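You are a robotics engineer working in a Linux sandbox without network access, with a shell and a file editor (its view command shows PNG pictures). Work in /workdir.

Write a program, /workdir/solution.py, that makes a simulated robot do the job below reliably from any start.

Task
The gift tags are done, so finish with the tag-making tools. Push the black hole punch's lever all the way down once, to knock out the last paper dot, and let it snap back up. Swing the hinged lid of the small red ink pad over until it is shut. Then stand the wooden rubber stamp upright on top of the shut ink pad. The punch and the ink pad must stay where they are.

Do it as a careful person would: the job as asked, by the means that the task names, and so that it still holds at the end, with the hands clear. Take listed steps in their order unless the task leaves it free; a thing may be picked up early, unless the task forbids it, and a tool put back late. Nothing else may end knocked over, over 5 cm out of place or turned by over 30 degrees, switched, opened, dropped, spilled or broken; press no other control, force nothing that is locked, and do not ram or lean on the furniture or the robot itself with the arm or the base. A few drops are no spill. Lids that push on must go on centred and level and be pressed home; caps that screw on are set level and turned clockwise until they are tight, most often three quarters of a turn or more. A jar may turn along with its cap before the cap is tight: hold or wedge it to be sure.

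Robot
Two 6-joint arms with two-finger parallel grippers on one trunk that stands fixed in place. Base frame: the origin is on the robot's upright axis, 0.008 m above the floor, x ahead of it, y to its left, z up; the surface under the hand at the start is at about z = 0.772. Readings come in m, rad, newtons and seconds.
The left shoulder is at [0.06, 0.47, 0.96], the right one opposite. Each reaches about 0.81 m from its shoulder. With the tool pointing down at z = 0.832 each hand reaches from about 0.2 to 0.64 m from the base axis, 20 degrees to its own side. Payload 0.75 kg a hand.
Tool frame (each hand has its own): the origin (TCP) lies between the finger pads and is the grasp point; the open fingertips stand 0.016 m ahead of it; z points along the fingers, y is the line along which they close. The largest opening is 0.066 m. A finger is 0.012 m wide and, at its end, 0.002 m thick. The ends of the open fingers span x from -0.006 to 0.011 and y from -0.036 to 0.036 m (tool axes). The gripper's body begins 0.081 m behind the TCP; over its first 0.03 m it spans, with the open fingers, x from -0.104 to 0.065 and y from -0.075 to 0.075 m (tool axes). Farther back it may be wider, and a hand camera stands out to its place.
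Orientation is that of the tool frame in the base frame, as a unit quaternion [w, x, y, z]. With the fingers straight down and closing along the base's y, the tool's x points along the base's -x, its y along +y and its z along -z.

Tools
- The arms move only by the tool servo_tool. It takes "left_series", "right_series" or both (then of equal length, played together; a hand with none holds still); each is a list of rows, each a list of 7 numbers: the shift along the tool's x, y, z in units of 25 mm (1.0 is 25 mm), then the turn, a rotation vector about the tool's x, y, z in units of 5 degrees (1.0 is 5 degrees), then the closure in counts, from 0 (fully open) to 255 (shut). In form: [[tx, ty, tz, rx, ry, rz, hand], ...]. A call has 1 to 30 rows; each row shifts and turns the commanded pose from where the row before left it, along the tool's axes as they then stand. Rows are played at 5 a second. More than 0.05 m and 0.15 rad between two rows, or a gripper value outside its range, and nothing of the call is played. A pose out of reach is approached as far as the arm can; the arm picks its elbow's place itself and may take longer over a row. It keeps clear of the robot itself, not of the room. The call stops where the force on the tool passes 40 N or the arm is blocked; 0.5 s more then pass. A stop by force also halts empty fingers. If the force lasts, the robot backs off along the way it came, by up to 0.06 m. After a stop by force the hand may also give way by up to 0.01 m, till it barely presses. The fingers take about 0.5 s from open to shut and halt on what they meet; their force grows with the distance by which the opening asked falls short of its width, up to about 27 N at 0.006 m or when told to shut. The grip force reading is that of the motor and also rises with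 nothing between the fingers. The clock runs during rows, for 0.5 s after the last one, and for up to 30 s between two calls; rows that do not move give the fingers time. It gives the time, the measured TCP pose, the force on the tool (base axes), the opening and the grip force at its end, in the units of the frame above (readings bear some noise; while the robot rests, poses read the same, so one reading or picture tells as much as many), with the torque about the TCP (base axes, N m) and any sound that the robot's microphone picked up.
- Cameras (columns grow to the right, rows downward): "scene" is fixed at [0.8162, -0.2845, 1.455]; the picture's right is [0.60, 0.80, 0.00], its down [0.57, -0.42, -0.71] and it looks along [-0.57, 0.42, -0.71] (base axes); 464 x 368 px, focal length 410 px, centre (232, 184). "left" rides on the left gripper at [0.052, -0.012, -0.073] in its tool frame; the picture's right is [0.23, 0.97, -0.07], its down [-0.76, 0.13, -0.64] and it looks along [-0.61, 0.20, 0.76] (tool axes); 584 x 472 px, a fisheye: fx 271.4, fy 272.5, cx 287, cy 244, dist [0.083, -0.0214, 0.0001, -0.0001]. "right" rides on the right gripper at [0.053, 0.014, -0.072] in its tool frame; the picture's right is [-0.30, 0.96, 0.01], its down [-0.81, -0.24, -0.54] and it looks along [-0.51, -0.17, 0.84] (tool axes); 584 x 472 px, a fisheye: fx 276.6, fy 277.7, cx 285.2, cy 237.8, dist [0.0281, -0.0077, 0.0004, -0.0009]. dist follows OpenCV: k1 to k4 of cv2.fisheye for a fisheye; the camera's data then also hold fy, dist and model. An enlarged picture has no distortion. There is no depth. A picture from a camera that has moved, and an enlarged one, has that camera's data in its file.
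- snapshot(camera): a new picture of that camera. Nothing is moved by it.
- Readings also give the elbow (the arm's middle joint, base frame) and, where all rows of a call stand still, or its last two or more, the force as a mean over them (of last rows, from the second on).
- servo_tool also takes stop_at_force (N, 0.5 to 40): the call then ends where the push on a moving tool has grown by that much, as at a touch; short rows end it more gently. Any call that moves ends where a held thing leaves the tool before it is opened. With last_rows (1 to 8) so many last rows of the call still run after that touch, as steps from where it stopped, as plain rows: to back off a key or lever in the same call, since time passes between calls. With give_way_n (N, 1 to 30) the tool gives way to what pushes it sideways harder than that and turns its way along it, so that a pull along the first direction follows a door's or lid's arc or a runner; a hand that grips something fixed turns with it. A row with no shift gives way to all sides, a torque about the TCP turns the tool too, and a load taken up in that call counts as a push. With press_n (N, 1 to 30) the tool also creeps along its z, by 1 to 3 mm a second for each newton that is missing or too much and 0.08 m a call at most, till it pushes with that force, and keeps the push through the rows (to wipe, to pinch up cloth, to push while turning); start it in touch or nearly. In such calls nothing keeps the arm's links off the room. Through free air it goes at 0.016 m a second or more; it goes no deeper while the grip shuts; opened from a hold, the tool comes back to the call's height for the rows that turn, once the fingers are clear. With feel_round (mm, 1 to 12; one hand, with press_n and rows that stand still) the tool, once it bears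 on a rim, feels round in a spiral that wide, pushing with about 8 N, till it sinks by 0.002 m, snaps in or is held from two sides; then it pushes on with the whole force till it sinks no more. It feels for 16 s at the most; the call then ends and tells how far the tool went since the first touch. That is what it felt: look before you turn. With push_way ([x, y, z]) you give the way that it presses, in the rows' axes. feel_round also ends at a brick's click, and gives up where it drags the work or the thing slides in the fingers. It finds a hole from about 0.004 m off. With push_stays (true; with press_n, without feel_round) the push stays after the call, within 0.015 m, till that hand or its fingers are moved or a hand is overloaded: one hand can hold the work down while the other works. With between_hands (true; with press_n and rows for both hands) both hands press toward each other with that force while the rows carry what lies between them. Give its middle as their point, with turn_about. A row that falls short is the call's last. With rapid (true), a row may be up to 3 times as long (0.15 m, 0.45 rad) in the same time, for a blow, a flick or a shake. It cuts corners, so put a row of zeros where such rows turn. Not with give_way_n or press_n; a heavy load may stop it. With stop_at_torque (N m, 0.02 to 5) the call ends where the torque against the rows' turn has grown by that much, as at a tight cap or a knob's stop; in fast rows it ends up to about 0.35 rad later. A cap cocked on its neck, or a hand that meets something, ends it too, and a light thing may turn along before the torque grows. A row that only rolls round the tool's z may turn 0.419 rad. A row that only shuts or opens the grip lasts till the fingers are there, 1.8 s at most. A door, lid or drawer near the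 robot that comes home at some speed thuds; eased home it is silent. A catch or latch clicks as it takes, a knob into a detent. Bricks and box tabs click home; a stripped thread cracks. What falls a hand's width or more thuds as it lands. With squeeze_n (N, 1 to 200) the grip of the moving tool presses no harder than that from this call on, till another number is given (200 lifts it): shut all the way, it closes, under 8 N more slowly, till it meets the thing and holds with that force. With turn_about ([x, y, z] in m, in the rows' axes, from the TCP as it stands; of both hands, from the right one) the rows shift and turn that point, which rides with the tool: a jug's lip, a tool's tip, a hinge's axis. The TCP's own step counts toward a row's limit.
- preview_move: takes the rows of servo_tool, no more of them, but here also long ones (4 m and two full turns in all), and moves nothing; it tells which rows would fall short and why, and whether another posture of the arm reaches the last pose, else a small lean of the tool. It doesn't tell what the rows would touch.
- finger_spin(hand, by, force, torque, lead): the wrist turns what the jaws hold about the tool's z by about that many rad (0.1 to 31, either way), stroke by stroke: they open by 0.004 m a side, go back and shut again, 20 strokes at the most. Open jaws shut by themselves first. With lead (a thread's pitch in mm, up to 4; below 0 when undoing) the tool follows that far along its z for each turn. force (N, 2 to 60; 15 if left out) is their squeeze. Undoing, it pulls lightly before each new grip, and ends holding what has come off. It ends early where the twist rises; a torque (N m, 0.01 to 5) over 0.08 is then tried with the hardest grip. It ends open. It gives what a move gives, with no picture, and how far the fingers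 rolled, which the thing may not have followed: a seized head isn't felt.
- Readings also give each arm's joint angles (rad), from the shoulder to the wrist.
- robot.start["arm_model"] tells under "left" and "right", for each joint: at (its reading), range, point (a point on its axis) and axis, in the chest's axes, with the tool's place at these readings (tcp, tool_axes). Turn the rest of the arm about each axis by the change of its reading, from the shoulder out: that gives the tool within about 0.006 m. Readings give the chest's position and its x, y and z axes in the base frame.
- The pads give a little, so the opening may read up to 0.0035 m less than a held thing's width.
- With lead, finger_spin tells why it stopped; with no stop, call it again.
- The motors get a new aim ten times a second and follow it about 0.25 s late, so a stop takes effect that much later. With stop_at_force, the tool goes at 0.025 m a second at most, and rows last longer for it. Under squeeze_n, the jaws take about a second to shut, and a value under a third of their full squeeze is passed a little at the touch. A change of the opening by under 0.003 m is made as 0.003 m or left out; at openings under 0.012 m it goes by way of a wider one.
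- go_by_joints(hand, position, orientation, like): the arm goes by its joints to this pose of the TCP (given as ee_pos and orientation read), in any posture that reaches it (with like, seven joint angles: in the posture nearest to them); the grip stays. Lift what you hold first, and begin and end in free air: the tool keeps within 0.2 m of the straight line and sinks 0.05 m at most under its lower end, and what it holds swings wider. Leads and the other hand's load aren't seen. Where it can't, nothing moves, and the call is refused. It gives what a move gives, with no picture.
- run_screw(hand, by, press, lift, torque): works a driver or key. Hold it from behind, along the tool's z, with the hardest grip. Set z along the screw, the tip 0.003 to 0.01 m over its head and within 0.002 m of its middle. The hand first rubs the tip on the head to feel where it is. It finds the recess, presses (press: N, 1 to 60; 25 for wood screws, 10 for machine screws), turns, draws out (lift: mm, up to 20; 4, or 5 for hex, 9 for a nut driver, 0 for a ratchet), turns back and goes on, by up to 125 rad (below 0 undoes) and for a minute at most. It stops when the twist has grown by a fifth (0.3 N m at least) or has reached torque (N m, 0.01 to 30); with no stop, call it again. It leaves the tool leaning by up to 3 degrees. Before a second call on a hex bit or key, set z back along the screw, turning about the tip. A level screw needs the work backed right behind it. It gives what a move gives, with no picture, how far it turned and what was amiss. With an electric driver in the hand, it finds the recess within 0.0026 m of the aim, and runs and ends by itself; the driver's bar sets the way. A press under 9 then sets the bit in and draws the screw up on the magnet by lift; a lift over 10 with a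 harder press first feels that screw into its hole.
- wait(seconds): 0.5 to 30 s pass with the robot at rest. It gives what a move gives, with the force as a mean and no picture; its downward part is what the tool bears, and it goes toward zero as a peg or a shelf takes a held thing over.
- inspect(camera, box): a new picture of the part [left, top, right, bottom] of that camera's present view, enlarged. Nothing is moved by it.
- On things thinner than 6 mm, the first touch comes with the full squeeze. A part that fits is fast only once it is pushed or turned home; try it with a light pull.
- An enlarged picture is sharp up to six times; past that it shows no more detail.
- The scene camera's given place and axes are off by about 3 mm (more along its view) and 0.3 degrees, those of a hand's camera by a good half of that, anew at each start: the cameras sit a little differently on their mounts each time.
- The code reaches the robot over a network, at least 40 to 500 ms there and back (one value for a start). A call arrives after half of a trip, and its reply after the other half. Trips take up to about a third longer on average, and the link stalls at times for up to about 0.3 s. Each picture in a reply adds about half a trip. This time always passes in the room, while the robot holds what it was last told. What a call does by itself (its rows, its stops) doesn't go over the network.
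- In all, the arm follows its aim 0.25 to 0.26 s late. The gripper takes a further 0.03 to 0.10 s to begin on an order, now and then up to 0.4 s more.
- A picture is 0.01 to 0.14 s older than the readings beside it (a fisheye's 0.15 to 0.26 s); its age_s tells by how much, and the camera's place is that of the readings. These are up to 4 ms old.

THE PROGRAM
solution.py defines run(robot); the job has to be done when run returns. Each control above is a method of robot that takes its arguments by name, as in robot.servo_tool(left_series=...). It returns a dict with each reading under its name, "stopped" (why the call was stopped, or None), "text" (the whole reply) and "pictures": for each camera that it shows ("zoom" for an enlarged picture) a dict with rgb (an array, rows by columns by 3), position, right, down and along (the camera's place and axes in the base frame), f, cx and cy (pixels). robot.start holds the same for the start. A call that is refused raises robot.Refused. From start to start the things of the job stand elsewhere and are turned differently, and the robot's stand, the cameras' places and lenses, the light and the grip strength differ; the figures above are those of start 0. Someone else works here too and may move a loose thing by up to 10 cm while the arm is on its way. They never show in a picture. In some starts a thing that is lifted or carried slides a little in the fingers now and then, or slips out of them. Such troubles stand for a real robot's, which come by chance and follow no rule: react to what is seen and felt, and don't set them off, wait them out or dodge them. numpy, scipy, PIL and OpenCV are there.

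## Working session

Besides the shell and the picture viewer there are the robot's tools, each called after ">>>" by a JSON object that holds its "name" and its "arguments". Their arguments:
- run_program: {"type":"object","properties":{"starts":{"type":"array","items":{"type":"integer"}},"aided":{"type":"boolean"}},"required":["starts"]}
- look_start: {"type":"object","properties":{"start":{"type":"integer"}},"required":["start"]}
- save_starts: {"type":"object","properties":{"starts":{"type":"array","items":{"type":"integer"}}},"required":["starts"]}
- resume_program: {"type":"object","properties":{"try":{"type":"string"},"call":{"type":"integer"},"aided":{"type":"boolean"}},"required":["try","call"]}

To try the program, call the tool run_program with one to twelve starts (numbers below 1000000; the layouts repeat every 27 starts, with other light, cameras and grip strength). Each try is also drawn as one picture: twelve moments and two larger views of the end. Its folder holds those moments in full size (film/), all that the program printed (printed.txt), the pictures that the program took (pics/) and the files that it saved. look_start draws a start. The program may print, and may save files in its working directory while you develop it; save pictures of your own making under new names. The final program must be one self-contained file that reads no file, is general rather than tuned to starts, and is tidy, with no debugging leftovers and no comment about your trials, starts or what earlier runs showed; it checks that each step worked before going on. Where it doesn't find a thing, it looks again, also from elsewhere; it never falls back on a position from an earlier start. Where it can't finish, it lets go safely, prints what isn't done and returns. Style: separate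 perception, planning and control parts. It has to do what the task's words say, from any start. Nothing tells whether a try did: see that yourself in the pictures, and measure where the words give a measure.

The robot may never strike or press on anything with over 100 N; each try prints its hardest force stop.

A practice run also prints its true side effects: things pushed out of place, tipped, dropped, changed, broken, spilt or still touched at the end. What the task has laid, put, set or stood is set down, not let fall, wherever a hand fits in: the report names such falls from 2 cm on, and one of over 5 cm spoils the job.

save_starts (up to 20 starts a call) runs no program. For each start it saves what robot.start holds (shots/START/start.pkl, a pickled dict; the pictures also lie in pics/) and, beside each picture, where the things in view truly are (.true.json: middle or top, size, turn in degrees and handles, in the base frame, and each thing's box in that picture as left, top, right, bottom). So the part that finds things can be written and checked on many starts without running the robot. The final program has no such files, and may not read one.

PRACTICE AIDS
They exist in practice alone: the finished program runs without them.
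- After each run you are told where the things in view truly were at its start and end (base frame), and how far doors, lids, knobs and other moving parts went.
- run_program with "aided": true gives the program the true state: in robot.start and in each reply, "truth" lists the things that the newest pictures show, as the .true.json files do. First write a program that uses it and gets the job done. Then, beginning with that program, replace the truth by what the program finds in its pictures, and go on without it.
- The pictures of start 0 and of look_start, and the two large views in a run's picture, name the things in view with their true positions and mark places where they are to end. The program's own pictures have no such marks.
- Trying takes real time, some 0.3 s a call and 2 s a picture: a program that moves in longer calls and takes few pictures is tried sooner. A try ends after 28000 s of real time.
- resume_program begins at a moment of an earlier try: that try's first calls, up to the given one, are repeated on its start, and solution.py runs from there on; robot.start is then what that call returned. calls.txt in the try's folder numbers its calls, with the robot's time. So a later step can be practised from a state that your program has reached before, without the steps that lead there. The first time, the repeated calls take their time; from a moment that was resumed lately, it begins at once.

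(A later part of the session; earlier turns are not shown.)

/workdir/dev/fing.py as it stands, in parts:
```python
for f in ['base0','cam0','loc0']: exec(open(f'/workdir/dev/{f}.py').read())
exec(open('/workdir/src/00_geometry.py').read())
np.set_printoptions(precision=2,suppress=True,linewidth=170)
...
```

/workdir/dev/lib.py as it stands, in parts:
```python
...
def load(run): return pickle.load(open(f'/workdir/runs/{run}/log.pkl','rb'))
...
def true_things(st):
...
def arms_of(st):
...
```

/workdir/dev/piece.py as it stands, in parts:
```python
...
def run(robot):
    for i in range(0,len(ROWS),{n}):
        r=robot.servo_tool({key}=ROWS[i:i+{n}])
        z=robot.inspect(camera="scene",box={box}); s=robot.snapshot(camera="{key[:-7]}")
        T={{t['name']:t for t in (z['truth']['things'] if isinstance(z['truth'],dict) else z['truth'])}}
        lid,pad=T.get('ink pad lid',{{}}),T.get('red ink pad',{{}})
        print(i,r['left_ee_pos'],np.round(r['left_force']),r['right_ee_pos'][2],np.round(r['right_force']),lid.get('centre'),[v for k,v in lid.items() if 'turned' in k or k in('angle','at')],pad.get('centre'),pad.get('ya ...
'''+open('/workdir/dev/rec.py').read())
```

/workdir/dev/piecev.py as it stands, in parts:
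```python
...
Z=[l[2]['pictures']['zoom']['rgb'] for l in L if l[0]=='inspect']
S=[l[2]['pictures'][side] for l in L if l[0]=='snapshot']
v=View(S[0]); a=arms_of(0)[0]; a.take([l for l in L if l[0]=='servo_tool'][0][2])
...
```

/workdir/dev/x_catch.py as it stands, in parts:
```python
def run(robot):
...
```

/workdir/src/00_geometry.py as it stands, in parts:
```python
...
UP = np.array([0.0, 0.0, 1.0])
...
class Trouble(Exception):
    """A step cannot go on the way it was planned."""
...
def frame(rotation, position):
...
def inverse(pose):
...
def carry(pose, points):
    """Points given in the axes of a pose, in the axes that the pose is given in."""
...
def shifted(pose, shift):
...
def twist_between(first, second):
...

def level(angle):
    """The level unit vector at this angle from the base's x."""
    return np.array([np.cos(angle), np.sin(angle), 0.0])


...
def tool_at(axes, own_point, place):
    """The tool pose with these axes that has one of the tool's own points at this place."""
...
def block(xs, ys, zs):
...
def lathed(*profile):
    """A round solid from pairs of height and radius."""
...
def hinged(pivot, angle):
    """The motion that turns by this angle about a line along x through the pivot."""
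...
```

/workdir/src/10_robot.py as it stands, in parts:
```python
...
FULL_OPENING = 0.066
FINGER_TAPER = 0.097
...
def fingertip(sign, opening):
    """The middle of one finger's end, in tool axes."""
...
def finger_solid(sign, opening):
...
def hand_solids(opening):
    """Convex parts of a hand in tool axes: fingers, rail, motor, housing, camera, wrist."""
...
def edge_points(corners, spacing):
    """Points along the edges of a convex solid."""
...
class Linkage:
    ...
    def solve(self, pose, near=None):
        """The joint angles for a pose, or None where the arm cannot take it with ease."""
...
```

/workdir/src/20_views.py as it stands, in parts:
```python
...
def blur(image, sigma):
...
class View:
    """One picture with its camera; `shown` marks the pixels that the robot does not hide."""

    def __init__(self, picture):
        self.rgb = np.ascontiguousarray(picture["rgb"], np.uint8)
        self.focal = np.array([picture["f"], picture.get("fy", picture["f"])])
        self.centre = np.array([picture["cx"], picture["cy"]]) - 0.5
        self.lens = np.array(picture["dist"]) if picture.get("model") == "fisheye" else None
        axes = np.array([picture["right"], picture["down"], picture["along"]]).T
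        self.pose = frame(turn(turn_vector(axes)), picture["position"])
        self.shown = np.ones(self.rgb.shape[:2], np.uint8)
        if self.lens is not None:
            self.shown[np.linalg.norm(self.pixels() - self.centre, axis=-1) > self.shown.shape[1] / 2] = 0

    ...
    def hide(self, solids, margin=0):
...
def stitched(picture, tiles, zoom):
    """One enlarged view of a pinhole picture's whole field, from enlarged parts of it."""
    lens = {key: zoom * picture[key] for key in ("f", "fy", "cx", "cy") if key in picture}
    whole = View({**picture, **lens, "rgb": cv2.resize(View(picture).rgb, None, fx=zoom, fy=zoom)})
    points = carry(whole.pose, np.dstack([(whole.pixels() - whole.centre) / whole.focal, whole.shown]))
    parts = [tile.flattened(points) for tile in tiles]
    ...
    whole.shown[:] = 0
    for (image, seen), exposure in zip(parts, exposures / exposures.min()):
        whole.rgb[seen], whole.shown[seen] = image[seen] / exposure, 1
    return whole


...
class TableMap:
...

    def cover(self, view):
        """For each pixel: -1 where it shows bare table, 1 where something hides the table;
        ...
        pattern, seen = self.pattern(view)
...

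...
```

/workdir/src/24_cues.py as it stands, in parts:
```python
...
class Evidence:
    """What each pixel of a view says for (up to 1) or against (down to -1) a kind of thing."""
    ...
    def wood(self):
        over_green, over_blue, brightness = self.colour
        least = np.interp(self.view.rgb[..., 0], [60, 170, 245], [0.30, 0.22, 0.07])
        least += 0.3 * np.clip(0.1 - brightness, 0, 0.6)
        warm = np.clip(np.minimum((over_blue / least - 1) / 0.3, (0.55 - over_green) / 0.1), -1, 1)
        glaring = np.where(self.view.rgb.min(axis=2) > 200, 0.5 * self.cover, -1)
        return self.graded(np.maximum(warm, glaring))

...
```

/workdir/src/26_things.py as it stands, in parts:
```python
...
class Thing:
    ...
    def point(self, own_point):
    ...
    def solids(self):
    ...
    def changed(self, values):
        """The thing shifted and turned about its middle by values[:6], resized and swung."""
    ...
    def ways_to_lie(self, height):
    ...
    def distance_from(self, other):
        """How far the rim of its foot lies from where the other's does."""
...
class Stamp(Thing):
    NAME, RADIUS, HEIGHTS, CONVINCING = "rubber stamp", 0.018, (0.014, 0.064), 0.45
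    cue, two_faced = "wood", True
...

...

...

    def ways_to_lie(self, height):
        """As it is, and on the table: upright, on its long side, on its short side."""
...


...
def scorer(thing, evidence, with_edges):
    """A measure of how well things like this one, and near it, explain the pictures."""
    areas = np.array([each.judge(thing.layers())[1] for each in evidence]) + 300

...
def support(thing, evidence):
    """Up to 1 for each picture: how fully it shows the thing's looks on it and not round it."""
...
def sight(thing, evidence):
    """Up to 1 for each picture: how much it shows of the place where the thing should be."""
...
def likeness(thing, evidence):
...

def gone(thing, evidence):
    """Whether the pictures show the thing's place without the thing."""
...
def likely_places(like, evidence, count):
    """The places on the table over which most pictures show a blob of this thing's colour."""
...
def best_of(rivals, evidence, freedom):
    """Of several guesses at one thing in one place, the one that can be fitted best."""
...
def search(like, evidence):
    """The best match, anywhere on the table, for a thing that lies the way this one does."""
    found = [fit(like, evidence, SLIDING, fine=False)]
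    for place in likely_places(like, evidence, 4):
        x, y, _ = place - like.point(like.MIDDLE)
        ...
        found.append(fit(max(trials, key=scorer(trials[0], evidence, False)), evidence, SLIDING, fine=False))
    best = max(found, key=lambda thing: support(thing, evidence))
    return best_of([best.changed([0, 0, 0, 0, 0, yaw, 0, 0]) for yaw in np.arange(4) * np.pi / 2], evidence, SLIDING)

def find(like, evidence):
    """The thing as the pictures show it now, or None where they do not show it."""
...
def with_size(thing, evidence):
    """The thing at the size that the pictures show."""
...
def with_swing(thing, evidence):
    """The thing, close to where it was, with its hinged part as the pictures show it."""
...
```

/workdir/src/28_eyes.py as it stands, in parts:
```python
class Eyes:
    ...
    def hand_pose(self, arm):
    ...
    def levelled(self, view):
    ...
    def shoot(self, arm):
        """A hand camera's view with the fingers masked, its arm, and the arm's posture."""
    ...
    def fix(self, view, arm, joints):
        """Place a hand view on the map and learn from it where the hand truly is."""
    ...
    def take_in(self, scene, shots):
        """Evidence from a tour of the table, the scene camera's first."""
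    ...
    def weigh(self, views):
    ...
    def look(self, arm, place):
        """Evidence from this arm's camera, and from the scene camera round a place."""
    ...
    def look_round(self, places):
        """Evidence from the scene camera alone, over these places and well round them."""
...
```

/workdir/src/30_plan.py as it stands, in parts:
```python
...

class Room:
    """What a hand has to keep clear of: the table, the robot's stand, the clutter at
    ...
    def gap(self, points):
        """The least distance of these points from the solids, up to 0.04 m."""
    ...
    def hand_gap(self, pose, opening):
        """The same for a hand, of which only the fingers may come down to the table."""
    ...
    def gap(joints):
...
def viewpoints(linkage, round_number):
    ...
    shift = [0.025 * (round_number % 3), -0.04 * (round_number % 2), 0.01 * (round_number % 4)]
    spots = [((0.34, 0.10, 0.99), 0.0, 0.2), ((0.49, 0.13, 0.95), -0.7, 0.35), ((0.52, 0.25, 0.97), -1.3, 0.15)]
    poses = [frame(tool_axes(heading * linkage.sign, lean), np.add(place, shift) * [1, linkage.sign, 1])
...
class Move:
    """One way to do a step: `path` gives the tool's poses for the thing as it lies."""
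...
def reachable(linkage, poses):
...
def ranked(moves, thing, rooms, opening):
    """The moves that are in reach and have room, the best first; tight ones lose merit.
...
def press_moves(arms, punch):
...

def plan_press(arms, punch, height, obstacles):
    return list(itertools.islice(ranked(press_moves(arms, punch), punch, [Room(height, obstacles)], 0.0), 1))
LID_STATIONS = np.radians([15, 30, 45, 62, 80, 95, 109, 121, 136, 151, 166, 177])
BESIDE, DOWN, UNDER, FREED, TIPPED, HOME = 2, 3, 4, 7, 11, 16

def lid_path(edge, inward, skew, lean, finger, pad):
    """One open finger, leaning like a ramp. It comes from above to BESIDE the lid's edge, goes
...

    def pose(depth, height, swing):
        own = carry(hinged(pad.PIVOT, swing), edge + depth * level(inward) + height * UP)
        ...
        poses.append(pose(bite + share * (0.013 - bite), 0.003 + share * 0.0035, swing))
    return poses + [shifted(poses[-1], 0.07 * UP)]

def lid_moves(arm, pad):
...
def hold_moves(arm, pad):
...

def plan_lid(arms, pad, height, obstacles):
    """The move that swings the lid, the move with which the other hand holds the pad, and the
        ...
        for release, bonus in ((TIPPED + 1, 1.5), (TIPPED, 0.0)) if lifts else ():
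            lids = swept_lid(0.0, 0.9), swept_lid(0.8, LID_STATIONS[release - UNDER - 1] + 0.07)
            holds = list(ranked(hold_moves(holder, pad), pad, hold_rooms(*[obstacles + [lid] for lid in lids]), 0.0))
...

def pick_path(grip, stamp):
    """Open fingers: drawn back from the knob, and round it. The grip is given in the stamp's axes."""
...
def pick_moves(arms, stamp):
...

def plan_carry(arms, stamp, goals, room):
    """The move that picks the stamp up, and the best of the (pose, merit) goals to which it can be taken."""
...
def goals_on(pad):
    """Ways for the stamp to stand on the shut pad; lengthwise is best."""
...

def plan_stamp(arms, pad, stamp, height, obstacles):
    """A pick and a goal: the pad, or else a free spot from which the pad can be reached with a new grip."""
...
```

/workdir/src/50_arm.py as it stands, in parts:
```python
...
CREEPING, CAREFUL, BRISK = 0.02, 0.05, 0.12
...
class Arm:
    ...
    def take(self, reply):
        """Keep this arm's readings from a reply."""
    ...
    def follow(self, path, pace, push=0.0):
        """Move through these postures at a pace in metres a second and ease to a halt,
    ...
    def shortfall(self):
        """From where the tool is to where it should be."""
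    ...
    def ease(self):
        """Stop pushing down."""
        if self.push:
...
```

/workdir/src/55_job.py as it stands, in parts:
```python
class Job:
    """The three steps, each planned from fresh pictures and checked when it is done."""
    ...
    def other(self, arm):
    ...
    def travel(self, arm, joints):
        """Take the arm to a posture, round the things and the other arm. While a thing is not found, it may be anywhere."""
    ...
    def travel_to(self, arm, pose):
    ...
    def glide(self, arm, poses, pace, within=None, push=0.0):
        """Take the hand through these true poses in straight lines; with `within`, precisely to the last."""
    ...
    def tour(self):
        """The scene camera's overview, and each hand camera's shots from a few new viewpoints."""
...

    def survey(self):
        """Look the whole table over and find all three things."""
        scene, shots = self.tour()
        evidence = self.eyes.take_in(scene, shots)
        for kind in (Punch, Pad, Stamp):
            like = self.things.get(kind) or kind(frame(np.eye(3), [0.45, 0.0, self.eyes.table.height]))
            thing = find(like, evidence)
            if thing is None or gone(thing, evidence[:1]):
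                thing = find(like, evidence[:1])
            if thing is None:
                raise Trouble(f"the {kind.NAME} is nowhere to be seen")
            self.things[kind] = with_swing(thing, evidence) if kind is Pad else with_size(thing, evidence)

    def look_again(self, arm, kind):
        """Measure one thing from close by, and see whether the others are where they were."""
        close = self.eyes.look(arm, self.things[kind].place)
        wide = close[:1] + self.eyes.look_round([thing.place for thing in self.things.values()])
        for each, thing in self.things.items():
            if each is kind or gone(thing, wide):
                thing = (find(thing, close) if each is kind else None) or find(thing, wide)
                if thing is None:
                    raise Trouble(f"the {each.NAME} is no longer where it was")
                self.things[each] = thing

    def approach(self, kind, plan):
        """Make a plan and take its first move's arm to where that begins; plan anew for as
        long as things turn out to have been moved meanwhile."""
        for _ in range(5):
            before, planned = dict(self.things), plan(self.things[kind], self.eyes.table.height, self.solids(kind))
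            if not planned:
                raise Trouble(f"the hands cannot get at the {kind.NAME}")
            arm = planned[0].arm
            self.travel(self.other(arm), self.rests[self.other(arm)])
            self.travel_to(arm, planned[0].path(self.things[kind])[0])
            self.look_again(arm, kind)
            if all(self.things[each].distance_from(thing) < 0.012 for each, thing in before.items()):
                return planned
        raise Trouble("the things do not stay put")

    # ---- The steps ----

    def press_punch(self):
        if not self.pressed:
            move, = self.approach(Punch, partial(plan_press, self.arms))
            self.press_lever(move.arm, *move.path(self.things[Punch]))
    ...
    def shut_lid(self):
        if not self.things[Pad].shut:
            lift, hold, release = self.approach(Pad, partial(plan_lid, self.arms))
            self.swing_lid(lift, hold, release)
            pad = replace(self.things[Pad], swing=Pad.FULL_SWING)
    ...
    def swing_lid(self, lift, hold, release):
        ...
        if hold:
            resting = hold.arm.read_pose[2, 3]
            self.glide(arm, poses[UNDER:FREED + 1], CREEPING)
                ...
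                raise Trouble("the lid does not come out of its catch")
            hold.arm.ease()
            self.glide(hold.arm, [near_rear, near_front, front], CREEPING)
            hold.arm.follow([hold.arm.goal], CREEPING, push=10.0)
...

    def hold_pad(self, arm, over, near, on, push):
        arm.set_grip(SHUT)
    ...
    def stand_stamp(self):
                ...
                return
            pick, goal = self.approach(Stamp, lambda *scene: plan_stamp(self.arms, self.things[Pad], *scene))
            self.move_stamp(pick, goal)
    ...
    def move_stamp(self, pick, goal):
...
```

View /workdir/v/a.png

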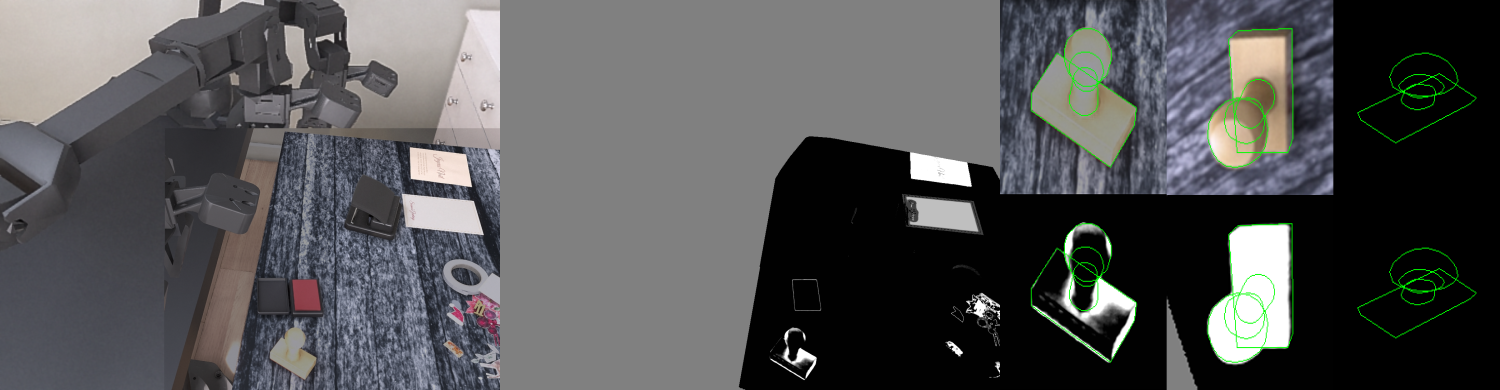

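```bash
cd /workdir && python - <<'E'
def sub(p,*pairs):
    s=open(p).read()
    for a,b in pairs:
        assert s.count(a)==1,(p,a,s.count(a)); s=s.replace(a,b)
    open(p,'w').write(s)
sub('src/20_views.py',
 ('''    """One picture with its camera; `shown` marks the pixels that the robot does not hide."""''',
  '''    """One picture with its camera. `shown` marks the pixels that the robot does not hide;
    `exposed` holds their values from before any evening out of the brightness."""'''),
 ('''        self.rgb = np.ascontiguousarray(picture["rgb"], np.uint8)
''','''        self.rgb = np.ascontiguousarray(picture["rgb"], np.uint8)
        self.exposed = self.rgb.copy()
'''),
 ("whole.rgb[seen], whole.shown[seen] = image[seen] / exposure, 1","whole.rgb[seen], whole.exposed[seen], whole.shown[seen] = image[seen] / exposure, image[seen], 1"))
sub('src/24_cues.py',("np.interp(self.view.rgb[..., 0]","np.interp(self.view.exposed[..., 0]"),("self.view.rgb.min(axis=2) > 200","self.view.exposed.min(axis=2) > 200"))
sub('src/26_things.py',
 ('''def gone(thing, evidence):''','''def conviction(thing, evidence):
    """Grows with each picture that shows the thing well, and falls with each that does not."""
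    return support(thing, evidence) - 0.8 * thing.CONVINCING * max(sight(thing, evidence), 1.0)


def gone(thing, evidence):'''),
 ("likely_places(like, evidence, 4):","likely_places(like, evidence, 6):"),
 ('''    best = max(found, key=lambda thing: support(thing, evidence))
    return best_of(''','''    best = max(found, key=lambda thing: conviction(thing, evidence))
    return best_of('''),
 ('''    best = max(found, key=lambda thing: support(thing, evidence))
    best = min(''','''    best = max(found, key=lambda thing: conviction(thing, evidence))
    best = min('''))
sub('src/30_plan.py',
 ("((0.52, 0.25, 0.97), -1.3, 0.15)]","((0.52, 0.25, 0.97), -1.3, 0.15),\n             ((0.41, 0.26, 0.98), -0.2, 0.1)]"))
E
cat >> dev/lib.py <<'E'
def sub(p,*pairs):
    s=open(p).read()
    for a,b in pairs:
        assert s.count(a)==1,(p,a,s.count(a)); s=s.replace(a,b)
    open(p,'w').write(s)
class Walk:
    """Walks a log's pictures, whatever program made it."""
    Refused=Exception
    def __init__(s,run):
        s.A=load(run); s.start=s.A[0][2]; s.k=0; s.i=0; s.job=Job(s); s.eyes=s.job.eyes; s.notes=[]
    def snapshot(s,**k): return s.cur
    inspect=snapshot
    def events(s):
        for l in s.A[1:]:
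            if l[0]=='note': s.notes.append(l[1]); yield 'note',l[1]; continue
            s.i+=1; s.cur=l[2]
            if 'left_ee_pos' in l[2]:
                for a in s.job.arms: a.take(l[2])
                yield 'move',l
            elif l[0]=='snapshot': yield 'shot',s.eyes.shoot(s.job.arms[l[1]['camera']=='right'])
            elif l[0]=='inspect': yield 'zoom',View(l[2]['pictures']['zoom'])
    def survey(s):
        s.ev=s.events(); shots=[]; tiles=[]
        for k,v in s.ev:
            if k=='shot': shots.append(v)
            elif k=='zoom': tiles.append(v)
            elif tiles: break
        return s.eyes.take_in(s.eyes.levelled(stitched(s.start['pictures']['scene'],tiles,3)),shots)
    def looks(s):
        """(arm, evidence) for each later hand shot with its close-ups"""
        shot=None; z=[]
        for k,v in s.ev:
            if k=='zoom': z.append(s.eyes.levelled(v))
            elif k=='shot': shot=v; z=[]; s.eyes.fix(*v); s.hand=s.eyes.hand_pose(v[1]); s.opening=v[1].opening
            elif k=='move' and shot:
                if 0<len(z)<=2: yield shot[1],s.eyes.weigh([shot[0]]+z[:1])+[Evidence(v,s.eyes.table) for v in z[1:]]
                shot=None
E
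cat > dev/an16.py <<'E'
import sys; sys.path.insert(0,'/workdir/dev')
from lib import *
from multiprocessing import Pool
def one(run):
    cv2.setNumThreads(1)
    w=Walk(run); ev=w.survey(); h=w.eyes.table.height; z,T=true_things(int(run.split('start')[1])); o=f'{run} dz {1000*(h-z):.0f}'; t0=time.time()
    for kind in (Punch,Pad,Stamp):
        t=find(kind(frame(np.eye(3),[.45,0,h])),ev)
        o+=' | none' if t is None else f' | {np.round((t.place-T[kind].place)[:2]*1000)} L{likeness(t,ev):.2f} s{sight(t,ev):.1f} sc{likeness(t,ev[:1]):.2f}/{sight(t,ev[:1]):.1f}'
    return o+f' {time.time()-t0:.0f}s'
if __name__=='__main__':
    for o in Pool(2).imap(one,[r.split('/')[-1] for p in sys.argv[1:] for r in sorted(glob.glob(f'/workdir/runs/{p}*'))]): print(o)
E
export OMP_NUM_THREADS=1 OPENBLAS_NUM_THREADS=1; time python dev/an16.py 012 013 015
```

```text
012_start0 dz 1 | [-6. -4.] L0.45 s4.8 sc0.58/1.0 | [-4. -7.] L0.69 s4.8 sc0.74/1.0 | [-3. -6.] L0.91 s5.0 sc0.96/1.0 6s
012_start1 dz 2 | [-7.  1.] L0.54 s4.6 sc0.53/1.0 | [-8. -1.] L0.60 s5.3 sc0.57/1.0 | [-8. -1.] L0.99 s3.1 sc0.89/1.0 5s
012_start2 dz 2 | [6. 6.] L0.52 s5.3 sc0.68/1.0 | [1. 7.] L0.65 s3.4 sc0.51/0.7 | [-1.  4.] L0.74 s4.9 sc0.78/1.0 5s
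013_start10 dz -2 | [ 6. 13.] L0.52 s3.6 sc0.62/1.0 | [3. 6.] L0.66 s3.9 sc0.63/1.0 | [3. 4.] L1.02 s2.3 sc0.96/1.0 5s
013_start3 dz 3 | [6. 4.] L0.46 s4.6 sc0.65/1.0 | [1. 2.] L0.51 s4.5 sc0.39/1.0 | [1. 2.] L1.03 s3.1 sc0.97/1.0 6s
013_start4 dz -4 | [2. 3.] L0.55 s3.8 sc0.64/1.0 | [-1. -4.] L0.69 s4.4 sc0.67/1.0 | [-1. -6.] L0.94 s2.8 sc0.97/1.0 5s
013_start5 dz -3 | [0. 0.] L0.50 s4.0 sc0.56/1.0 | [-1. -5.] L0.68 s4.2 sc0.66/1.0 | [ 2. -5.] L0.86 s5.0 sc0.98/1.0 5s
013_start6 dz -0 | [3. 8.] L0.54 s3.9 sc0.61/1.0 | [2. 5.] L0.66 s3.7 sc0.63/1.0 | [2. 5.] L1.01 s2.3 sc0.95/1.0 5s
013_start7 dz -4 | [ 2. -6.] L0.50 s5.0 sc0.60/1.0 | [ 2. -6.] L0.63 s4.0 sc0.51/1.0 | [ 2. -5.] L0.89 s4.9 sc0.96/1.0 5s
013_start8 dz 5 | [5. 2.] L0.54 s4.7 sc0.73/1.0 | [4. 2.] L0.55 s4.7 sc0.42/1.0 | [4. 1.] L0.66 s4.2 sc0.83/1.0 5s
013_start9 dz -4 | [1. 6.] L0.52 s4.6 sc0.66/1.0 | [-2.  4.] L0.70 s4.7 sc0.75/1.0 | [-3.  5.] L1.01 s2.6 sc0.97/1.0 5s
015_start13 dz 3 | [ 3. -3.] L0.48 s4.6 sc0.61/1.0 | [ 2. -2.] L0.63 s4.3 sc0.65/1.0 | [ 3. -1.] L0.83 s2.4 sc0.89/1.0 5s
015_start14 dz 1 | [ 1. -1.] L0.52 s4.2 sc0.60/1.0 | [ 2. -4.] L0.64 s4.4 sc0.70/1.0 | [ 3. -4.] L0.96 s4.2 sc0.97/1.0 6s
015_start15 dz -7 | [13.  2.] L0.39 s4.6 sc0.42/1.0 | [ 4. -2.] L0.56 s5.1 sc0.58/1.0 | [ 4. -3.] L0.76 s4.6 sc0.82/1.0 6s
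015_start16 dz -3 | [4. 5.] L0.47 s4.8 sc0.53/1.0 | [2. 4.] L0.68 s4.5 sc0.74/1.0 | [3. 3.] L0.97 s3.7 sc0.97/1.0 5s
015_start18 dz -2 | [4. 0.] L0.51 s4.3 sc0.67/1.0 | [-1. -1.] L0.66 s4.7 sc0.64/1.0 | [ 0. -0.] L0.88 s4.8 sc0.92/1.0 5s
015_start19 dz -3 | [-6.  3.] L0.57 s4.6 sc0.74/1.0 | [-8.  2.] L0.69 s4.7 sc0.71/1.0 | [-7.  1.] L0.94 s4.6 sc0.88/1.0 6s
015_start21 dz -7 | [2. 4.] L0.52 s3.5 sc0.60/1.0 | [2. 1.] L0.63 s2.6 sc0.52/1.0 | [ 1. -1.] L0.95 s2.4 sc0.92/1.0 5s
015_start22 dz -3 | [0. 4.] L0.58 s5.0 sc0.78/1.0 | [-0.  4.] L0.74 s5.3 sc0.72/1.0 | [-1.  3.] L0.93 s4.3 sc0.97/1.0 6s
015_start26 dz 0 | [-2. -2.] L0.51 s4.6 sc0.70/1.0 | [-3. -1.] L0.55 s5.1 sc0.65/1.0 | [-2. -1.] L0.99 s3.0 sc0.90/1.0 5s
015_start3 dz 3 | [1. 5.] L0.46 s4.4 sc0.67/1.0 | [1. 2.] L0.51 s4.5 sc0.39/1.0 | [0. 1.] L1.03 s3.1 sc0.97/1.0 6s
real	2m22.398s
user	4m25.866s
sys	0m4.280s
```

```bash
cd /workdir && python - <<'E'
import sys; sys.path.insert(0,'dev')
from lib import sub
p='src/30_plan.py'; s=open(p).read()
old=s[s.index("    def pose(depth, height, swing):"):s.index("    return poses + [shifted(poses[-1], 0.07 * UP)]")]
new='''    def pose(depth, swing, height=None):
        """The fingertip so deep behind the lid; without a height, the finger touches the lid's back."""
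        lid = pad.pose @ hinged(pad.PIVOT, swing)
        tool = tool_at(axes, fingertip(finger, FULL_OPENING), carry(lid, edge + depth * level(inward)))
        if height is None:
            x, y, z = carry(inverse(lid) @ tool, finger_end(finger)).T
            height = pad.LID_GAP - z[(np.abs(x) < pad.LID_SIDE) & (y < pad.LID_END)].max(initial=0.0)
        return shifted(tool, height * lid[:3, 2])

    below = 0.0025 - 0.01 * np.sin(pad.swing)
    bite = (pad.LID_GAP - 0.0025) * np.tan(lean + FINGER_TAPER) + 0.0035
    poses = [shifted(pose(-0.008, pad.swing, below), lift * UP) for lift in (0.07, 0.035, 0.008, 0.0)]
    poses.append(pose(bite, pad.swing, below))
    poses += [pose(np.interp(swing, [0.15, 0.85], [bite, 0.013]), swing) for swing in np.maximum(LID_STATIONS, pad.swing)]
'''
sub(p,(old,new),('''class Room:''','''@lru_cache(maxsize=2)
def finger_end(sign):
    """Points on the end of one open finger, in tool axes."""
    return edge_points(finger_solid(sign, FULL_OPENING)[:8], 0.002)


class Room:'''))
sub('src/26_things.py',('(0.014, 0.064), 0.45','(0.014, 0.064), 0.52'))
E
cat > dev/an17.py <<'E'
import sys; sys.path.insert(0,'/workdir/dev')
from lib import *
z,T=true_things(26); arms=arms_of(26); pad=T[Pad]; room=Room(z,T[Punch].solids()); print(arms[0].linkage.limits.T)
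for f in (1,-1):
 for y in (.074,.063):
  for lean in (58,51,44):
    o=f'{f} {y} {lean}: '
    for sk in (-30,-22,-15,-7,0,7,15):
        P=lid_path(np.array([-.037,y,0]),0,np.radians(sk),np.radians(lean),f,pad); a=arms[0]
        o+=f'{sk}:{min(room.hand_gap(p,.066) for p in P)*1000:.0f}{"R" if reachable(a.linkage,P) else "-"}{max(map(a.linkage.stretch,P))*1000:.0f} '
    print(o)
E
python dev/an17.py
```

```text
[[-3.05 -1.82  0.03 -3.05 -1.83 -3.05]
 [ 3.05  1.22  3.11  3.05  2.2   3.05]]
1 0.074 58: -30:-7-530 -22:-5-540 -15:-3-552 -7:3-569 0:10-585 7:10-603 15:16-625 
1 0.074 51: -30:-3-549 -22:-4-558 -15:-2-569 -7:5-583 0:12-597 7:12-612 15:15-631 
1 0.074 44: -30:-3R571 -22:-4R578 -15:-1R587 -7:3-599 0:9-610 7:16-623 15:19-639 
1 0.063 58: -30:-4-521 -22:-1-531 -15:-1-543 -7:4-559 0:7-576 7:9-593 15:17-615 
1 0.063 51: -30:-4-541 -22:1-549 -15:7-560 -7:10-573 0:11-588 7:12-603 15:14-622 
1 0.063 44: -30:-3R563 -22:0R570 -15:6R578 -7:13-589 0:19-601 7:20-614 15:20-630 
-1 0.074 58: -30:-5R533 -22:-4R545 -15:-1R557 -7:-3R575 0:-2-592 7:1-610 15:2-632 
-1 0.074 51: -30:-4-552 -22:-3R562 -15:-2R573 -7:-3R588 0:-2-603 7:-0-619 15:0-639 
-1 0.074 44: -30:-4R574 -22:-3R582 -15:-2R591 -7:-3-604 0:-2-616 7:-1-630 15:-0-646 
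-1 0.063 58: -30:-4R524 -22:-4R535 -15:-2R548 -7:-3R565 0:-2R582 7:-0-600 15:4-622 
-1 0.063 51: -30:-4-544 -22:-3R553 -15:-2R564 -7:-3R579 0:-2-594 7:-2-610 15:3-629 
-1 0.063 44: -30:-2R565 -22:-3R573 -15:-2R583 -7:-3-595 0:-2-607 7:-0-621 15:1-637 
```

```bash
cd /workdir && cat > dev/an17.py <<'E'
import sys; sys.path.insert(0,'/workdir/dev')
from lib import *
z,T=true_things(26); arms=arms_of(26); pad=T[Pad]; room=Room(z,T[Punch].solids()); a=arms[0]; a.linkage.limits[5]=[-9,9]
for lean in (58,51,44):
    for sk in (-15,-7,0):
        P=lid_path(np.array([-.037,.067,0]),0,np.radians(sk),np.radians(lean),1,pad)
        Q=[a.linkage.solve(p) for p in P]; Q=np.array([q for q in Q if q is not None])
        if len(Q): print(lean,sk,len(Q),Q.min(0),Q.max(0),np.array([room.hand_gap(p,.066)*1000 for p in P[:8]]).round())
a=arms[1]
for m in itertools.islice(ranked(lid_moves(a,pad),pad,[room],.066),4): print(round(m.merit,2),m.path.args[0],np.degrees(m.path.args[2:4]),m.path.args[4])
E
python dev/an17.py
```

```text
58 -15 18 [ 0.92  0.61  1.09 -1.7   0.53  3.  ] [ 1.01  0.94  1.57 -1.1   0.69  3.69] [12.  9.  8.  7. -1.  5.  6.  6.]
58 -7 18 [ 0.96  0.66  0.96 -1.51  0.67  3.03] [ 1.04  1.    1.49 -1.07  0.86  3.61] [18. 18. 17. 12.  4.  8. 13. 14.]
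58 0 18 [ 0.98  0.71  0.79 -1.38  0.79  3.03] [ 1.06  1.08  1.4  -1.03  1.02  3.56] [26. 26. 22. 17.  7.  9. 16. 21.]
51 -15 18 [ 0.9   0.62  0.96 -1.35  0.49  2.72] [ 0.99  0.96  1.49 -0.82  0.76  3.34] [17.  8. 11.  8.  5.  7.  3.  5.]
51 -7 18 [ 0.93  0.66  0.82 -1.25  0.63  2.81] [ 1.01  1.02  1.42 -0.84  0.92  3.34] [21. 16. 17. 13. 10. 11. 11. 12.]
51 0 18 [ 0.95  0.71  0.64 -1.17  0.76  2.84] [ 1.03  1.1   1.33 -0.84  1.09  3.34] [26. 24. 24. 20. 11. 16. 18. 19.]
44 -15 18 [ 0.88  0.65  0.77 -0.97  0.52  2.5 ] [ 0.96  1.    1.4  -0.59  0.9   2.95] [22.  8. 12. 11.  9.  5.  2.  4.]
44 -7 17 [ 0.9   0.68  0.72 -0.96  0.65  2.73] [ 0.98  1.07  1.33 -0.71  0.92  3.05] [24. 16. 19. 16. 13. 11.  9. 11.]
44 0 15 [ 0.92  0.72  0.64 -0.93  0.77  2.8 ] [ 0.99  1.08  1.26 -0.72  1.05  3.11] [28. 23. 24. 21. 19. 18. 16. 16.]
-0.56 [-0.04  0.07  0.  ] [15. 58.] 1
-0.69 [-0.04  0.07  0.  ] [30. 58.] 1
-0.84 [-0.04  0.07  0.  ] [15. 58.] 1
-1.04 [-0.04  0.07  0.  ] [30. 58.] 1
```

```bash
cd /workdir && cat > dev/an18.py <<'E'
import sys; sys.path.insert(0,'/workdir/dev')
from lib import *
for run in [r.split('/')[-1] for p in sys.argv[1:] for r in sorted(glob.glob(f'/workdir/runs/{p}*'))]:
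    A=load(run); N=[l[1] for l in A if l[0]=='note']
    S=[n[-1]['rubber stamp'] for n in N if n[0]=='plan' or n[:2]==('done','survey')]
    W=[]; on=False
    for l in A:
        if l[0]=='note' and l[1][:2]==('plan','rubber stamp'): on=l[1][2][0][0]
        elif on and l[0]=='servo_tool' and l[2].get(on+'_grip_width',1)<.06: W.append(l[2][on+'_grip_width']*1000)
    print(run,'size %.2f'%S[0][1],[round(np.linalg.norm(s[0][:3,3]-S[0][0][:3,3])*1000) for s in S[1:]],'w',np.round(W[:3]+W[-1:],1))
E
python dev/an18.py 012 013
```

```text
012_start0 size 1.00 [0, 0, 0] w [25.1 25.1 25.1 25.1]
012_start1 size 1.00 [0, 0, 0] w [25.2 25.  24.4 24.4]
012_start2 size 1.00 [0, 0, 0] w [25. 25. 25. 25.]
013_start10 size 1.00 [0, 0, 0] w [26.2 24.2 24.  23.3]
013_start3 size 1.00 [0, 0, 0, 0, 0, 0, 0, 0] w []
013_start4 size 1.00 [0, 0, 0] w [25.1 25.1 25.1 24.8]
013_start5 size 1.00 [0, 0, 0] w [25. 25. 25. 25.]
013_start6 size 1.00 [0, 0, 0] w [25.  25.  25.  24.8]
013_start7 size 1.00 [0, 0, 0, 0, 0] w [24.9 24.9 24.9 24.9]
013_start8 size 1.00 [0, 0, 0] w [25.2 25.2 25.2 25.2]
013_start9 size 1.00 [0, 0, 0] w [25.2 24.6 24.6 24.6]
```

```bash
cd /workdir && python - <<'E'
import sys,re; sys.path.insert(0,'dev')
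from lib import sub
p='src/30_plan.py'; s=open(p).read()
def cut(s,name):
    a=s.index(f'def {name}('); m=re.search(r'\n\n\n(?=\S)',s[a:]); b=a+m.end() if m else len(s)
    return s[:a]+s[b:]
for n in ('plan_press','plan_lid','plan_carry','plan_stamp'): s=cut(s,n)
s=s.replace('''def pick_path(''','''def lid_merit(lift, hold, release):
    """The later the holding hand can let go, the better."""
    return lift.merit + (hold.merit + 1.5 * (release - TIPPED - 1) if hold else 0.0)


def swept_lid(pad, first, last):
    swings = np.maximum(np.linspace(first, last, 5), pad.swing)
    return [np.vstack([replace(pad, swing=swing).solids()[-1] for swing in swings])]


def swept_hand(poses, opening=FULL_OPENING):
    return [np.vstack([carry(pose, solid) for pose in poses]) for solid in hand_solids(opening)]


def pick_path(''')
s+='''class Planner:
    """Chooses the moves for the things as they lie. Each plan is a tuple that begins
    with its first move, or None where there is no way."""

    def __init__(self, arms, things, table):
        self.arms, self.table = arms, table
        self.punch, self.pad, self.stamp = things[Punch], things[Pad], things[Stamp]

    def room(self, things, solids=()):
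        return Room(self.table.height, [*solids, *(solid for thing in things for solid in thing.solids())])

    def press(self):
        moves = ranked(press_moves(self.arms, self.punch), self.punch, [self.room([self.pad, self.stamp])], 0.0)
        return next(zip(moves), None)

    def lid(self, mind_stamp=True):
        """The move that swings the lid, the move with which the other hand holds the pad, and the
        place in the first one's path at which that hand lets go. A tipped lid needs no holding."""
        pad, others = self.pad, [self.punch] + [self.stamp] * mind_stamp

        def holds_clear_of(holds, early, late):
            return ranked(holds, pad, [self.room(others, early)] * 3 + [self.room(others, late)] * 3, 0.0)

        best, top = None, -np.inf
        for lifter, holder in (self.arms, self.arms[::-1]):
            lifts = list(itertools.islice(ranked(lid_moves(lifter, pad), pad, [self.room(others)], FULL_OPENING), 40))
            if lifts and pad.swing > lid_swing_at(TIPPED):
                best, top = max((best, top), ((lifts[0], None, UNDER), lifts[0].merit), key=lambda pair: pair[1])
                continue
            for release in (TIPPED + 1, TIPPED) if lifts else ():
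                holds = list(holds_clear_of(hold_moves(holder, pad), swept_lid(pad, 0.0, 0.9),
                                            swept_lid(pad, 0.8, lid_swing_at(release) + 0.07)))
                for lift in lifts:
                    if not holds or lid_merit(lift, holds[0], release) < top + 0.3:
                        break
                    poses = lift.path(pad)
                    early, late = (self.room([], swept_hand(part)) for part in (poses[:FREED + 1], poses[FREED:release + 1]))
                    hold = next(ranked(holds, pad, [early] * 3 + [late] * 3, 0.0), None)
                    if hold and lid_merit(lift, hold, release) > top:
                        best, top = (lift, hold, release), lid_merit(lift, hold, release)
        return best

    def carry_stamp(self, stamp, goals):
        """The move that picks the stamp up, and the best of the (pose, merit) goals to which it can be taken."""
        room = self.room([self.punch, self.pad])
        body = np.vstack([edge_points(stamp.PARTS[0], 0.008), stamp.KNOB])
        best, top = None, -np.inf
        for pick in ranked(pick_moves(self.arms, stamp), stamp, [room], FULL_OPENING):
            if pick.merit < top + 0.1:
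                break
            hand = pick.path(stamp)[-1]
            moves = [Move(pick.arm, partial(carry_path, hand, goal), pick.merit + merit - 0.1 * turn_between(stamp.pose, goal))
                     for goal, merit in goals]
            for move in ranked([move for move in moves if move.merit > top], stamp, [room], FULL_OPENING):
                carried = [pose @ inverse(hand) @ stamp.pose for pose in move.path(stamp)]
                if move.merit > top and min(room.gap(carry(pose, body)) for pose in carried[1:-2]) > 0.003:
                    best, top = (pick, carried[-2]), move.merit
                    break
        return best

    def stamp_to_pad(self):
        return self.carry_stamp(self.stamp, goals_on(self.pad)) or self.stamp_to_free_spot()

    def stamp_to_free_spot(self, taken=()):
        """The stamp set down clear of the taken solids, where a new grip can bring it to the pad."""
        room, girth = self.room([self.punch, self.pad], taken), lathed((0.01, 0.0), (0.01, 0.035), (0.04, 0.01), (0.075, 0.015))
        spots = [spot for spot in self.table.bare_spots() if spot[0] < 0.5 and room.gap(spot + girth) > 0.03]
        spots.sort(key=lambda spot: np.linalg.norm(spot - self.stamp.place) + 1.5 * abs(spot[1]))
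        ways = self.stamp.ways_to_lie(self.table.height)[1:3 if self.stamp.tilt > 0.5 else 2]
        for spot, way, yaw in itertools.product(spots[:6:2], ways, np.arange(8) * np.pi / 4):
            there = way.changed([*(spot - way.point(way.MIDDLE))[:2], 0, 0, 0, yaw, 0, 0])
            plan = self.carry_stamp(self.stamp, [(there.pose, 0.0)])
            if plan and self.carry_stamp(there, goals_on(self.pad)):
                return plan
        return None

    def stamp_aside(self):
        """The stamp put out of the way, if it cramps the hands at the lid."""
        cramped = self.lid()
        if cramped and lid_merit(*cramped) > -4.0:
            return None
        free = self.lid(mind_stamp=False)
        if not free or (cramped and lid_merit(*free) < lid_merit(*cramped) + 2.0):
            return None
        return self.stamp_to_free_spot([solid for move in free[:2] if move for solid in swept_hand(move.path(self.pad))])


'''
s=s.replace('''
        def holds_clear_of(holds, early, late):
            return ranked(holds, pad, [self.room(others, early)] * 3 + [self.room(others, late)] * 3, 0.0)

''','''
        def clear_of(holds, things, early, late):
            return ranked(holds, pad, [self.room(things, early)] * 3 + [self.room(things, late)] * 3, 0.0)

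''').replace('''list(holds_clear_of(hold_moves(holder, pad), swept_lid(pad, 0.0, 0.9),
                                            swept_lid''','''list(clear_of(hold_moves(holder, pad), others, swept_lid(pad, 0.0, 0.9),
                                      swept_lid''').replace('''                    early, late = (self.room([], swept_hand(part)) for part in (poses[:FREED + 1], poses[FREED:release + 1]))
                    hold = next(ranked(holds, pad, [early] * 3 + [late] * 3, 0.0), None)
''','''                    hold = next(clear_of(holds, [], swept_hand(poses[:FREED + 1]), swept_hand(poses[FREED:release + 1])), None)
''')
open(p,'w').write(s)
sub('src/00_geometry.py',('''def level(angle):''','''def turn_between(first, second):
    return np.linalg.norm(twist_between(first, second)[3:])


def level(angle):'''))
sub('src/20_views.py',('''    def cover(self, view):''','''    def bare_spots(self):
        """Places with bare table all round them."""
        roomy = cv2.blur(self.known.astype(np.float32), (81, 81), borderType=cv2.BORDER_CONSTANT) > 0.93
        return self.cells[::30, ::30][roomy[::30, ::30]]

    def cover(self, view):'''))
E
cat > dev/an13.py <<'E'
import sys; sys.path.insert(0,'/workdir/dev')
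from lib import *
from multiprocessing import Pool
class Tb:
    def __init__(s,z): s.height=z
    def bare_spots(s): return block(np.arange(.35,.6,.03),np.arange(-.36,.37,.03),[s.height])
def d(p):
    if not p: return 'none'
    l,h,rel=p; e,i,sk,le,f=l.path.args
    return f'{lid_merit(*p):.1f} r{rel} {l.arm.side[0]} {l.merit:.1f} y{e[1]*1e3:.0f} s{np.degrees(sk):.0f} l{np.degrees(le):.0f}'
def one(st):
    z,T=true_things(st); P=Planner(arms_of(st),T,Tb(z)); t0=time.time(); p=P.lid(); o=f'{st} {d(p)} {time.time()-t0:.0f}s'
    if not p or lid_merit(*p)<-3:
        a=P.stamp_aside(); o+=f' || {d(P.lid(False))} aside {a and a[1][:2,3]}'
    P.pad=replace(P.pad,swing=np.pi); q=P.stamp_to_pad()
    return o+('' if q and q[1][2,3]>z+.01 else ' NO STAMP')
for o in Pool(2).imap(one,range(27)): print(o)
E
export OMP_NUM_THREADS=1 OPENBLAS_NUM_THREADS=1; python dev/an13.py
```

```text
multiprocessing.pool.RemoteTraceback: 
"""
Traceback (most recent call last):
  File "/workdir/dev/an13.py", line 12, in one
    z,T=true_things(st); P=Planner(arms_of(st),T,Tb(z)); t0=time.time(); p=P.lid(); o=f'{st} {d(p)} {time.time()-t0:.0f}s'
                                                                           ~~~~~^^
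  File "/workdir/src/30_plan.py", line 265, in lid
    if lifts and pad.swing > lid_swing_at(TIPPED):
                             ^^^^^^^^^^^^
NameError: name 'lid_swing_at' is not defined
"""

The above exception was the direct cause of the following exception:

Traceback (most recent call last):
  File "/workdir/dev/an13.py", line 17, in <module>
    for o in Pool(2).imap(one,range(27)): print(o)
             ~~~~~~~~~~~~^^^^^^^^^^^^^^^
NameError: name 'lid_swing_at' is not defined
```

```bash
cd /workdir && python - <<'E'
import sys,re; sys.path.insert(0,'dev')
from lib import sub
sub('src/30_plan.py',('''def lid_path(''','''def lid_swing_at(station):
    return LID_STATIONS[station - UNDER - 1]


def lid_path('''))
p='src/55_job.py'; s=open(p).read()
def body(name,nxt): return s[s.index(f'    def {name}('):s.index(nxt)]
sub(p,
(body('survey','    # ---- The steps'),'''    def survey(self):
        """Look the whole table over and find all three things."""
        evidence = self.eyes.take_in(*self.tour())
        for kind in (Punch, Pad, Stamp):
            thing = find(self.things.get(kind) or kind(frame(np.eye(3), [0.45, 0.0, self.eyes.table.height])), evidence)
            if thing is None or gone(thing, evidence[:1]):
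                raise Trouble(f"the {kind.NAME} is nowhere to be seen")
            self.things[kind] = thing
        self.things[Punch], self.things[Pad] = with_size(self.things[Punch], evidence), with_swing(self.things[Pad], evidence)

    def look_again(self, arm, kind):
        """Measure one thing from close by, and see whether the others are where they were."""
        close = self.eyes.look(arm, self.things[kind].place)
        wide = close[:1] + self.eyes.look_round([thing.place for thing in self.things.values()])
        for each, thing in self.things.items():
            if each is kind or doubtful(thing, wide):
                found = (find(thing, close) if each is kind else None) or find(thing, wide)
                if found and np.linalg.norm(found.place - thing.place) < 0.13:
                    self.things[each] = found
                elif each is kind or gone(thing, wide):
                    raise Trouble(f"the {each.NAME} is no longer where it was")

    def planner(self):
        return Planner(self.arms, self.things, self.eyes.table)

    def approach(self, kind, plan):
        """Make a plan and take its first move's arm to where that begins; plan anew for as
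        long as things turn out to have been moved meanwhile."""
        for _ in range(5):
            before, planned = dict(self.things), plan(self.planner())
            if not planned:
                raise Trouble(f"the hands cannot get at the {kind.NAME}")
            arm = planned[0].arm
            self.travel(self.other(arm), self.rests[self.other(arm)])
            self.travel_to(arm, planned[0].path(self.things[kind])[0])
            self.look_again(arm, kind)
            if all(self.things[each].distance_from(thing) < 0.012 for each, thing in before.items()):
                return planned
        raise Trouble("the things do not stay put")

'''),
("partial(plan_press, self.arms)","Planner.press"),
('''            lift, hold, release = self.approach(Pad, partial(plan_lid, self.arms))
''','''            if self.planner().stamp_aside():
                self.move_stamp(*self.approach(Stamp, Planner.stamp_aside))
            lift, hold, release = self.approach(Pad, Planner.lid)
'''),
("lambda *scene: plan_stamp(self.arms, self.things[Pad], *scene)","Planner.stamp_to_pad"),
("LID_STATIONS[release - UNDER - 1]","lid_swing_at(release)"),
(s[s.index("            resting = hold.arm"):s.index("            hold.arm.ease()\n            self.glide(hold.arm, [near_rear")],'''            self.free_lid(arm, hold.arm, poses)
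'''),
('''    def hold_pad(''','''    def free_lid(self, arm, holder, poses):
        """Get under the lid and lift it out of its catch, as hard as the held pad allows."""
        resting = holder.read_pose[2, 3]
        self.glide(arm, poses[UNDER:FREED + 1], CREEPING)
        while arm.shortfall()[2] > 0.008:
            holder.take(arm.reply)
            if arm.push < -11 or holder.read_pose[2, 3] > resting + 0.004:
                self.glide(arm, poses[FREED:BESIDE:-1], CREEPING)
                raise Trouble("the lid does not come out of its catch")
            arm.follow([arm.goal], CREEPING, push=arm.push - 2.0)
        arm.ease()
        pad = self.things[Pad]
        if with_swing(pad, self.eyes.look(arm, pad.place)).caught:
            raise Trouble("the finger has slipped off the lid")

    def hold_pad('''))
sub('src/26_things.py',('''def gone(thing, evidence):''','''def doubtful(thing, evidence):
    return sight(thing, evidence) > 0.6 and likeness(thing, evidence) < thing.CONVINCING


def gone(thing, evidence):'''))
sub('src/50_arm.py',('"""Stop pushing down."""','"""Stop pushing."""'))
E
export OMP_NUM_THREADS=1 OPENBLAS_NUM_THREADS=1; python dev/an13.py; bash dev/mk.sh dev/dbg.py
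```

```text
0 -1.9 r12 l -0.0 y83 s0 l58 4s
1 -2.6 r12 l -1.0 y83 s-15 l58 3s
2 -2.3 r12 l -0.6 y74 s0 l58 4s
3 -2.8 r12 l -1.5 y63 s0 l58 3s
4 -2.9 r12 l -0.8 y74 s30 l58 4s
5 -2.1 r12 r -0.5 y74 s-15 l58 4s
6 -2.0 r12 l -0.1 y83 s0 l58 3s
7 -2.1 r12 l -0.2 y83 s15 l58 3s
8 -4.6 r11 r -0.3 y83 s15 l58 4s || -4.4 r11 r -0.2 y83 s15 l58 aside None
9 -2.6 r12 l -0.9 y74 s-15 l58 4s
10 -3.2 r12 l -1.1 y83 s30 l58 3s || -3.2 r12 l -1.1 y83 s30 l58 aside None
11 -1.6 r12 l -0.0 y83 s0 l58 4s
12 -1.7 r12 r -0.2 y83 s0 l58 5s
13 -4.4 r12 l -2.1 y74 s30 l58 4s || -4.4 r12 l -2.1 y74 s30 l58 aside None
14 -3.3 r12 r -1.6 y83 s-30 l58 2s || -2.4 r12 r -0.6 y83 s-45 l58 aside None
15 -2.6 r12 l -1.1 y83 s15 l51 2s
16 -4.6 r11 l -0.1 y83 s0 l58 3s || -4.6 r11 l -0.1 y83 s0 l58 aside None
17 -1.8 r12 l -0.2 y83 s15 l58 2s
18 -4.5 r11 r -0.4 y74 s0 l58 5s || -2.1 r12 r -0.0 y83 s0 l58 aside [ 0.35 -0.24]
19 none 1s || -1.8 r12 r -0.4 y74 s0 l58 aside [ 0.41 -0.21]
20 -4.2 r11 r -0.1 y83 s0 l58 4s || -3.9 r11 r -0.5 y74 s-15 l58 aside None
21 -3.5 r12 l -0.5 y74 s-15 l58 3s || -2.5 r12 r -0.4 y74 s0 l58 aside None
22 -3.9 r12 r -1.0 y83 s-45 l58 5s || -2.6 r12 r -0.2 y83 s-15 l58 aside None
23 -3.2 r12 r -0.2 y83 s-15 l58 3s || -3.2 r12 r -0.2 y83 s-15 l58 aside None
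24 -1.7 r12 r -0.4 y74 s0 l58 3s
25 -2.1 r12 r -0.0 y83 s0 l58 2s
26 -5.5 r12 l -3.8 y63 s-15 l44 2s || -5.4 r12 l -3.8 y63 s-15 l44 aside None
```

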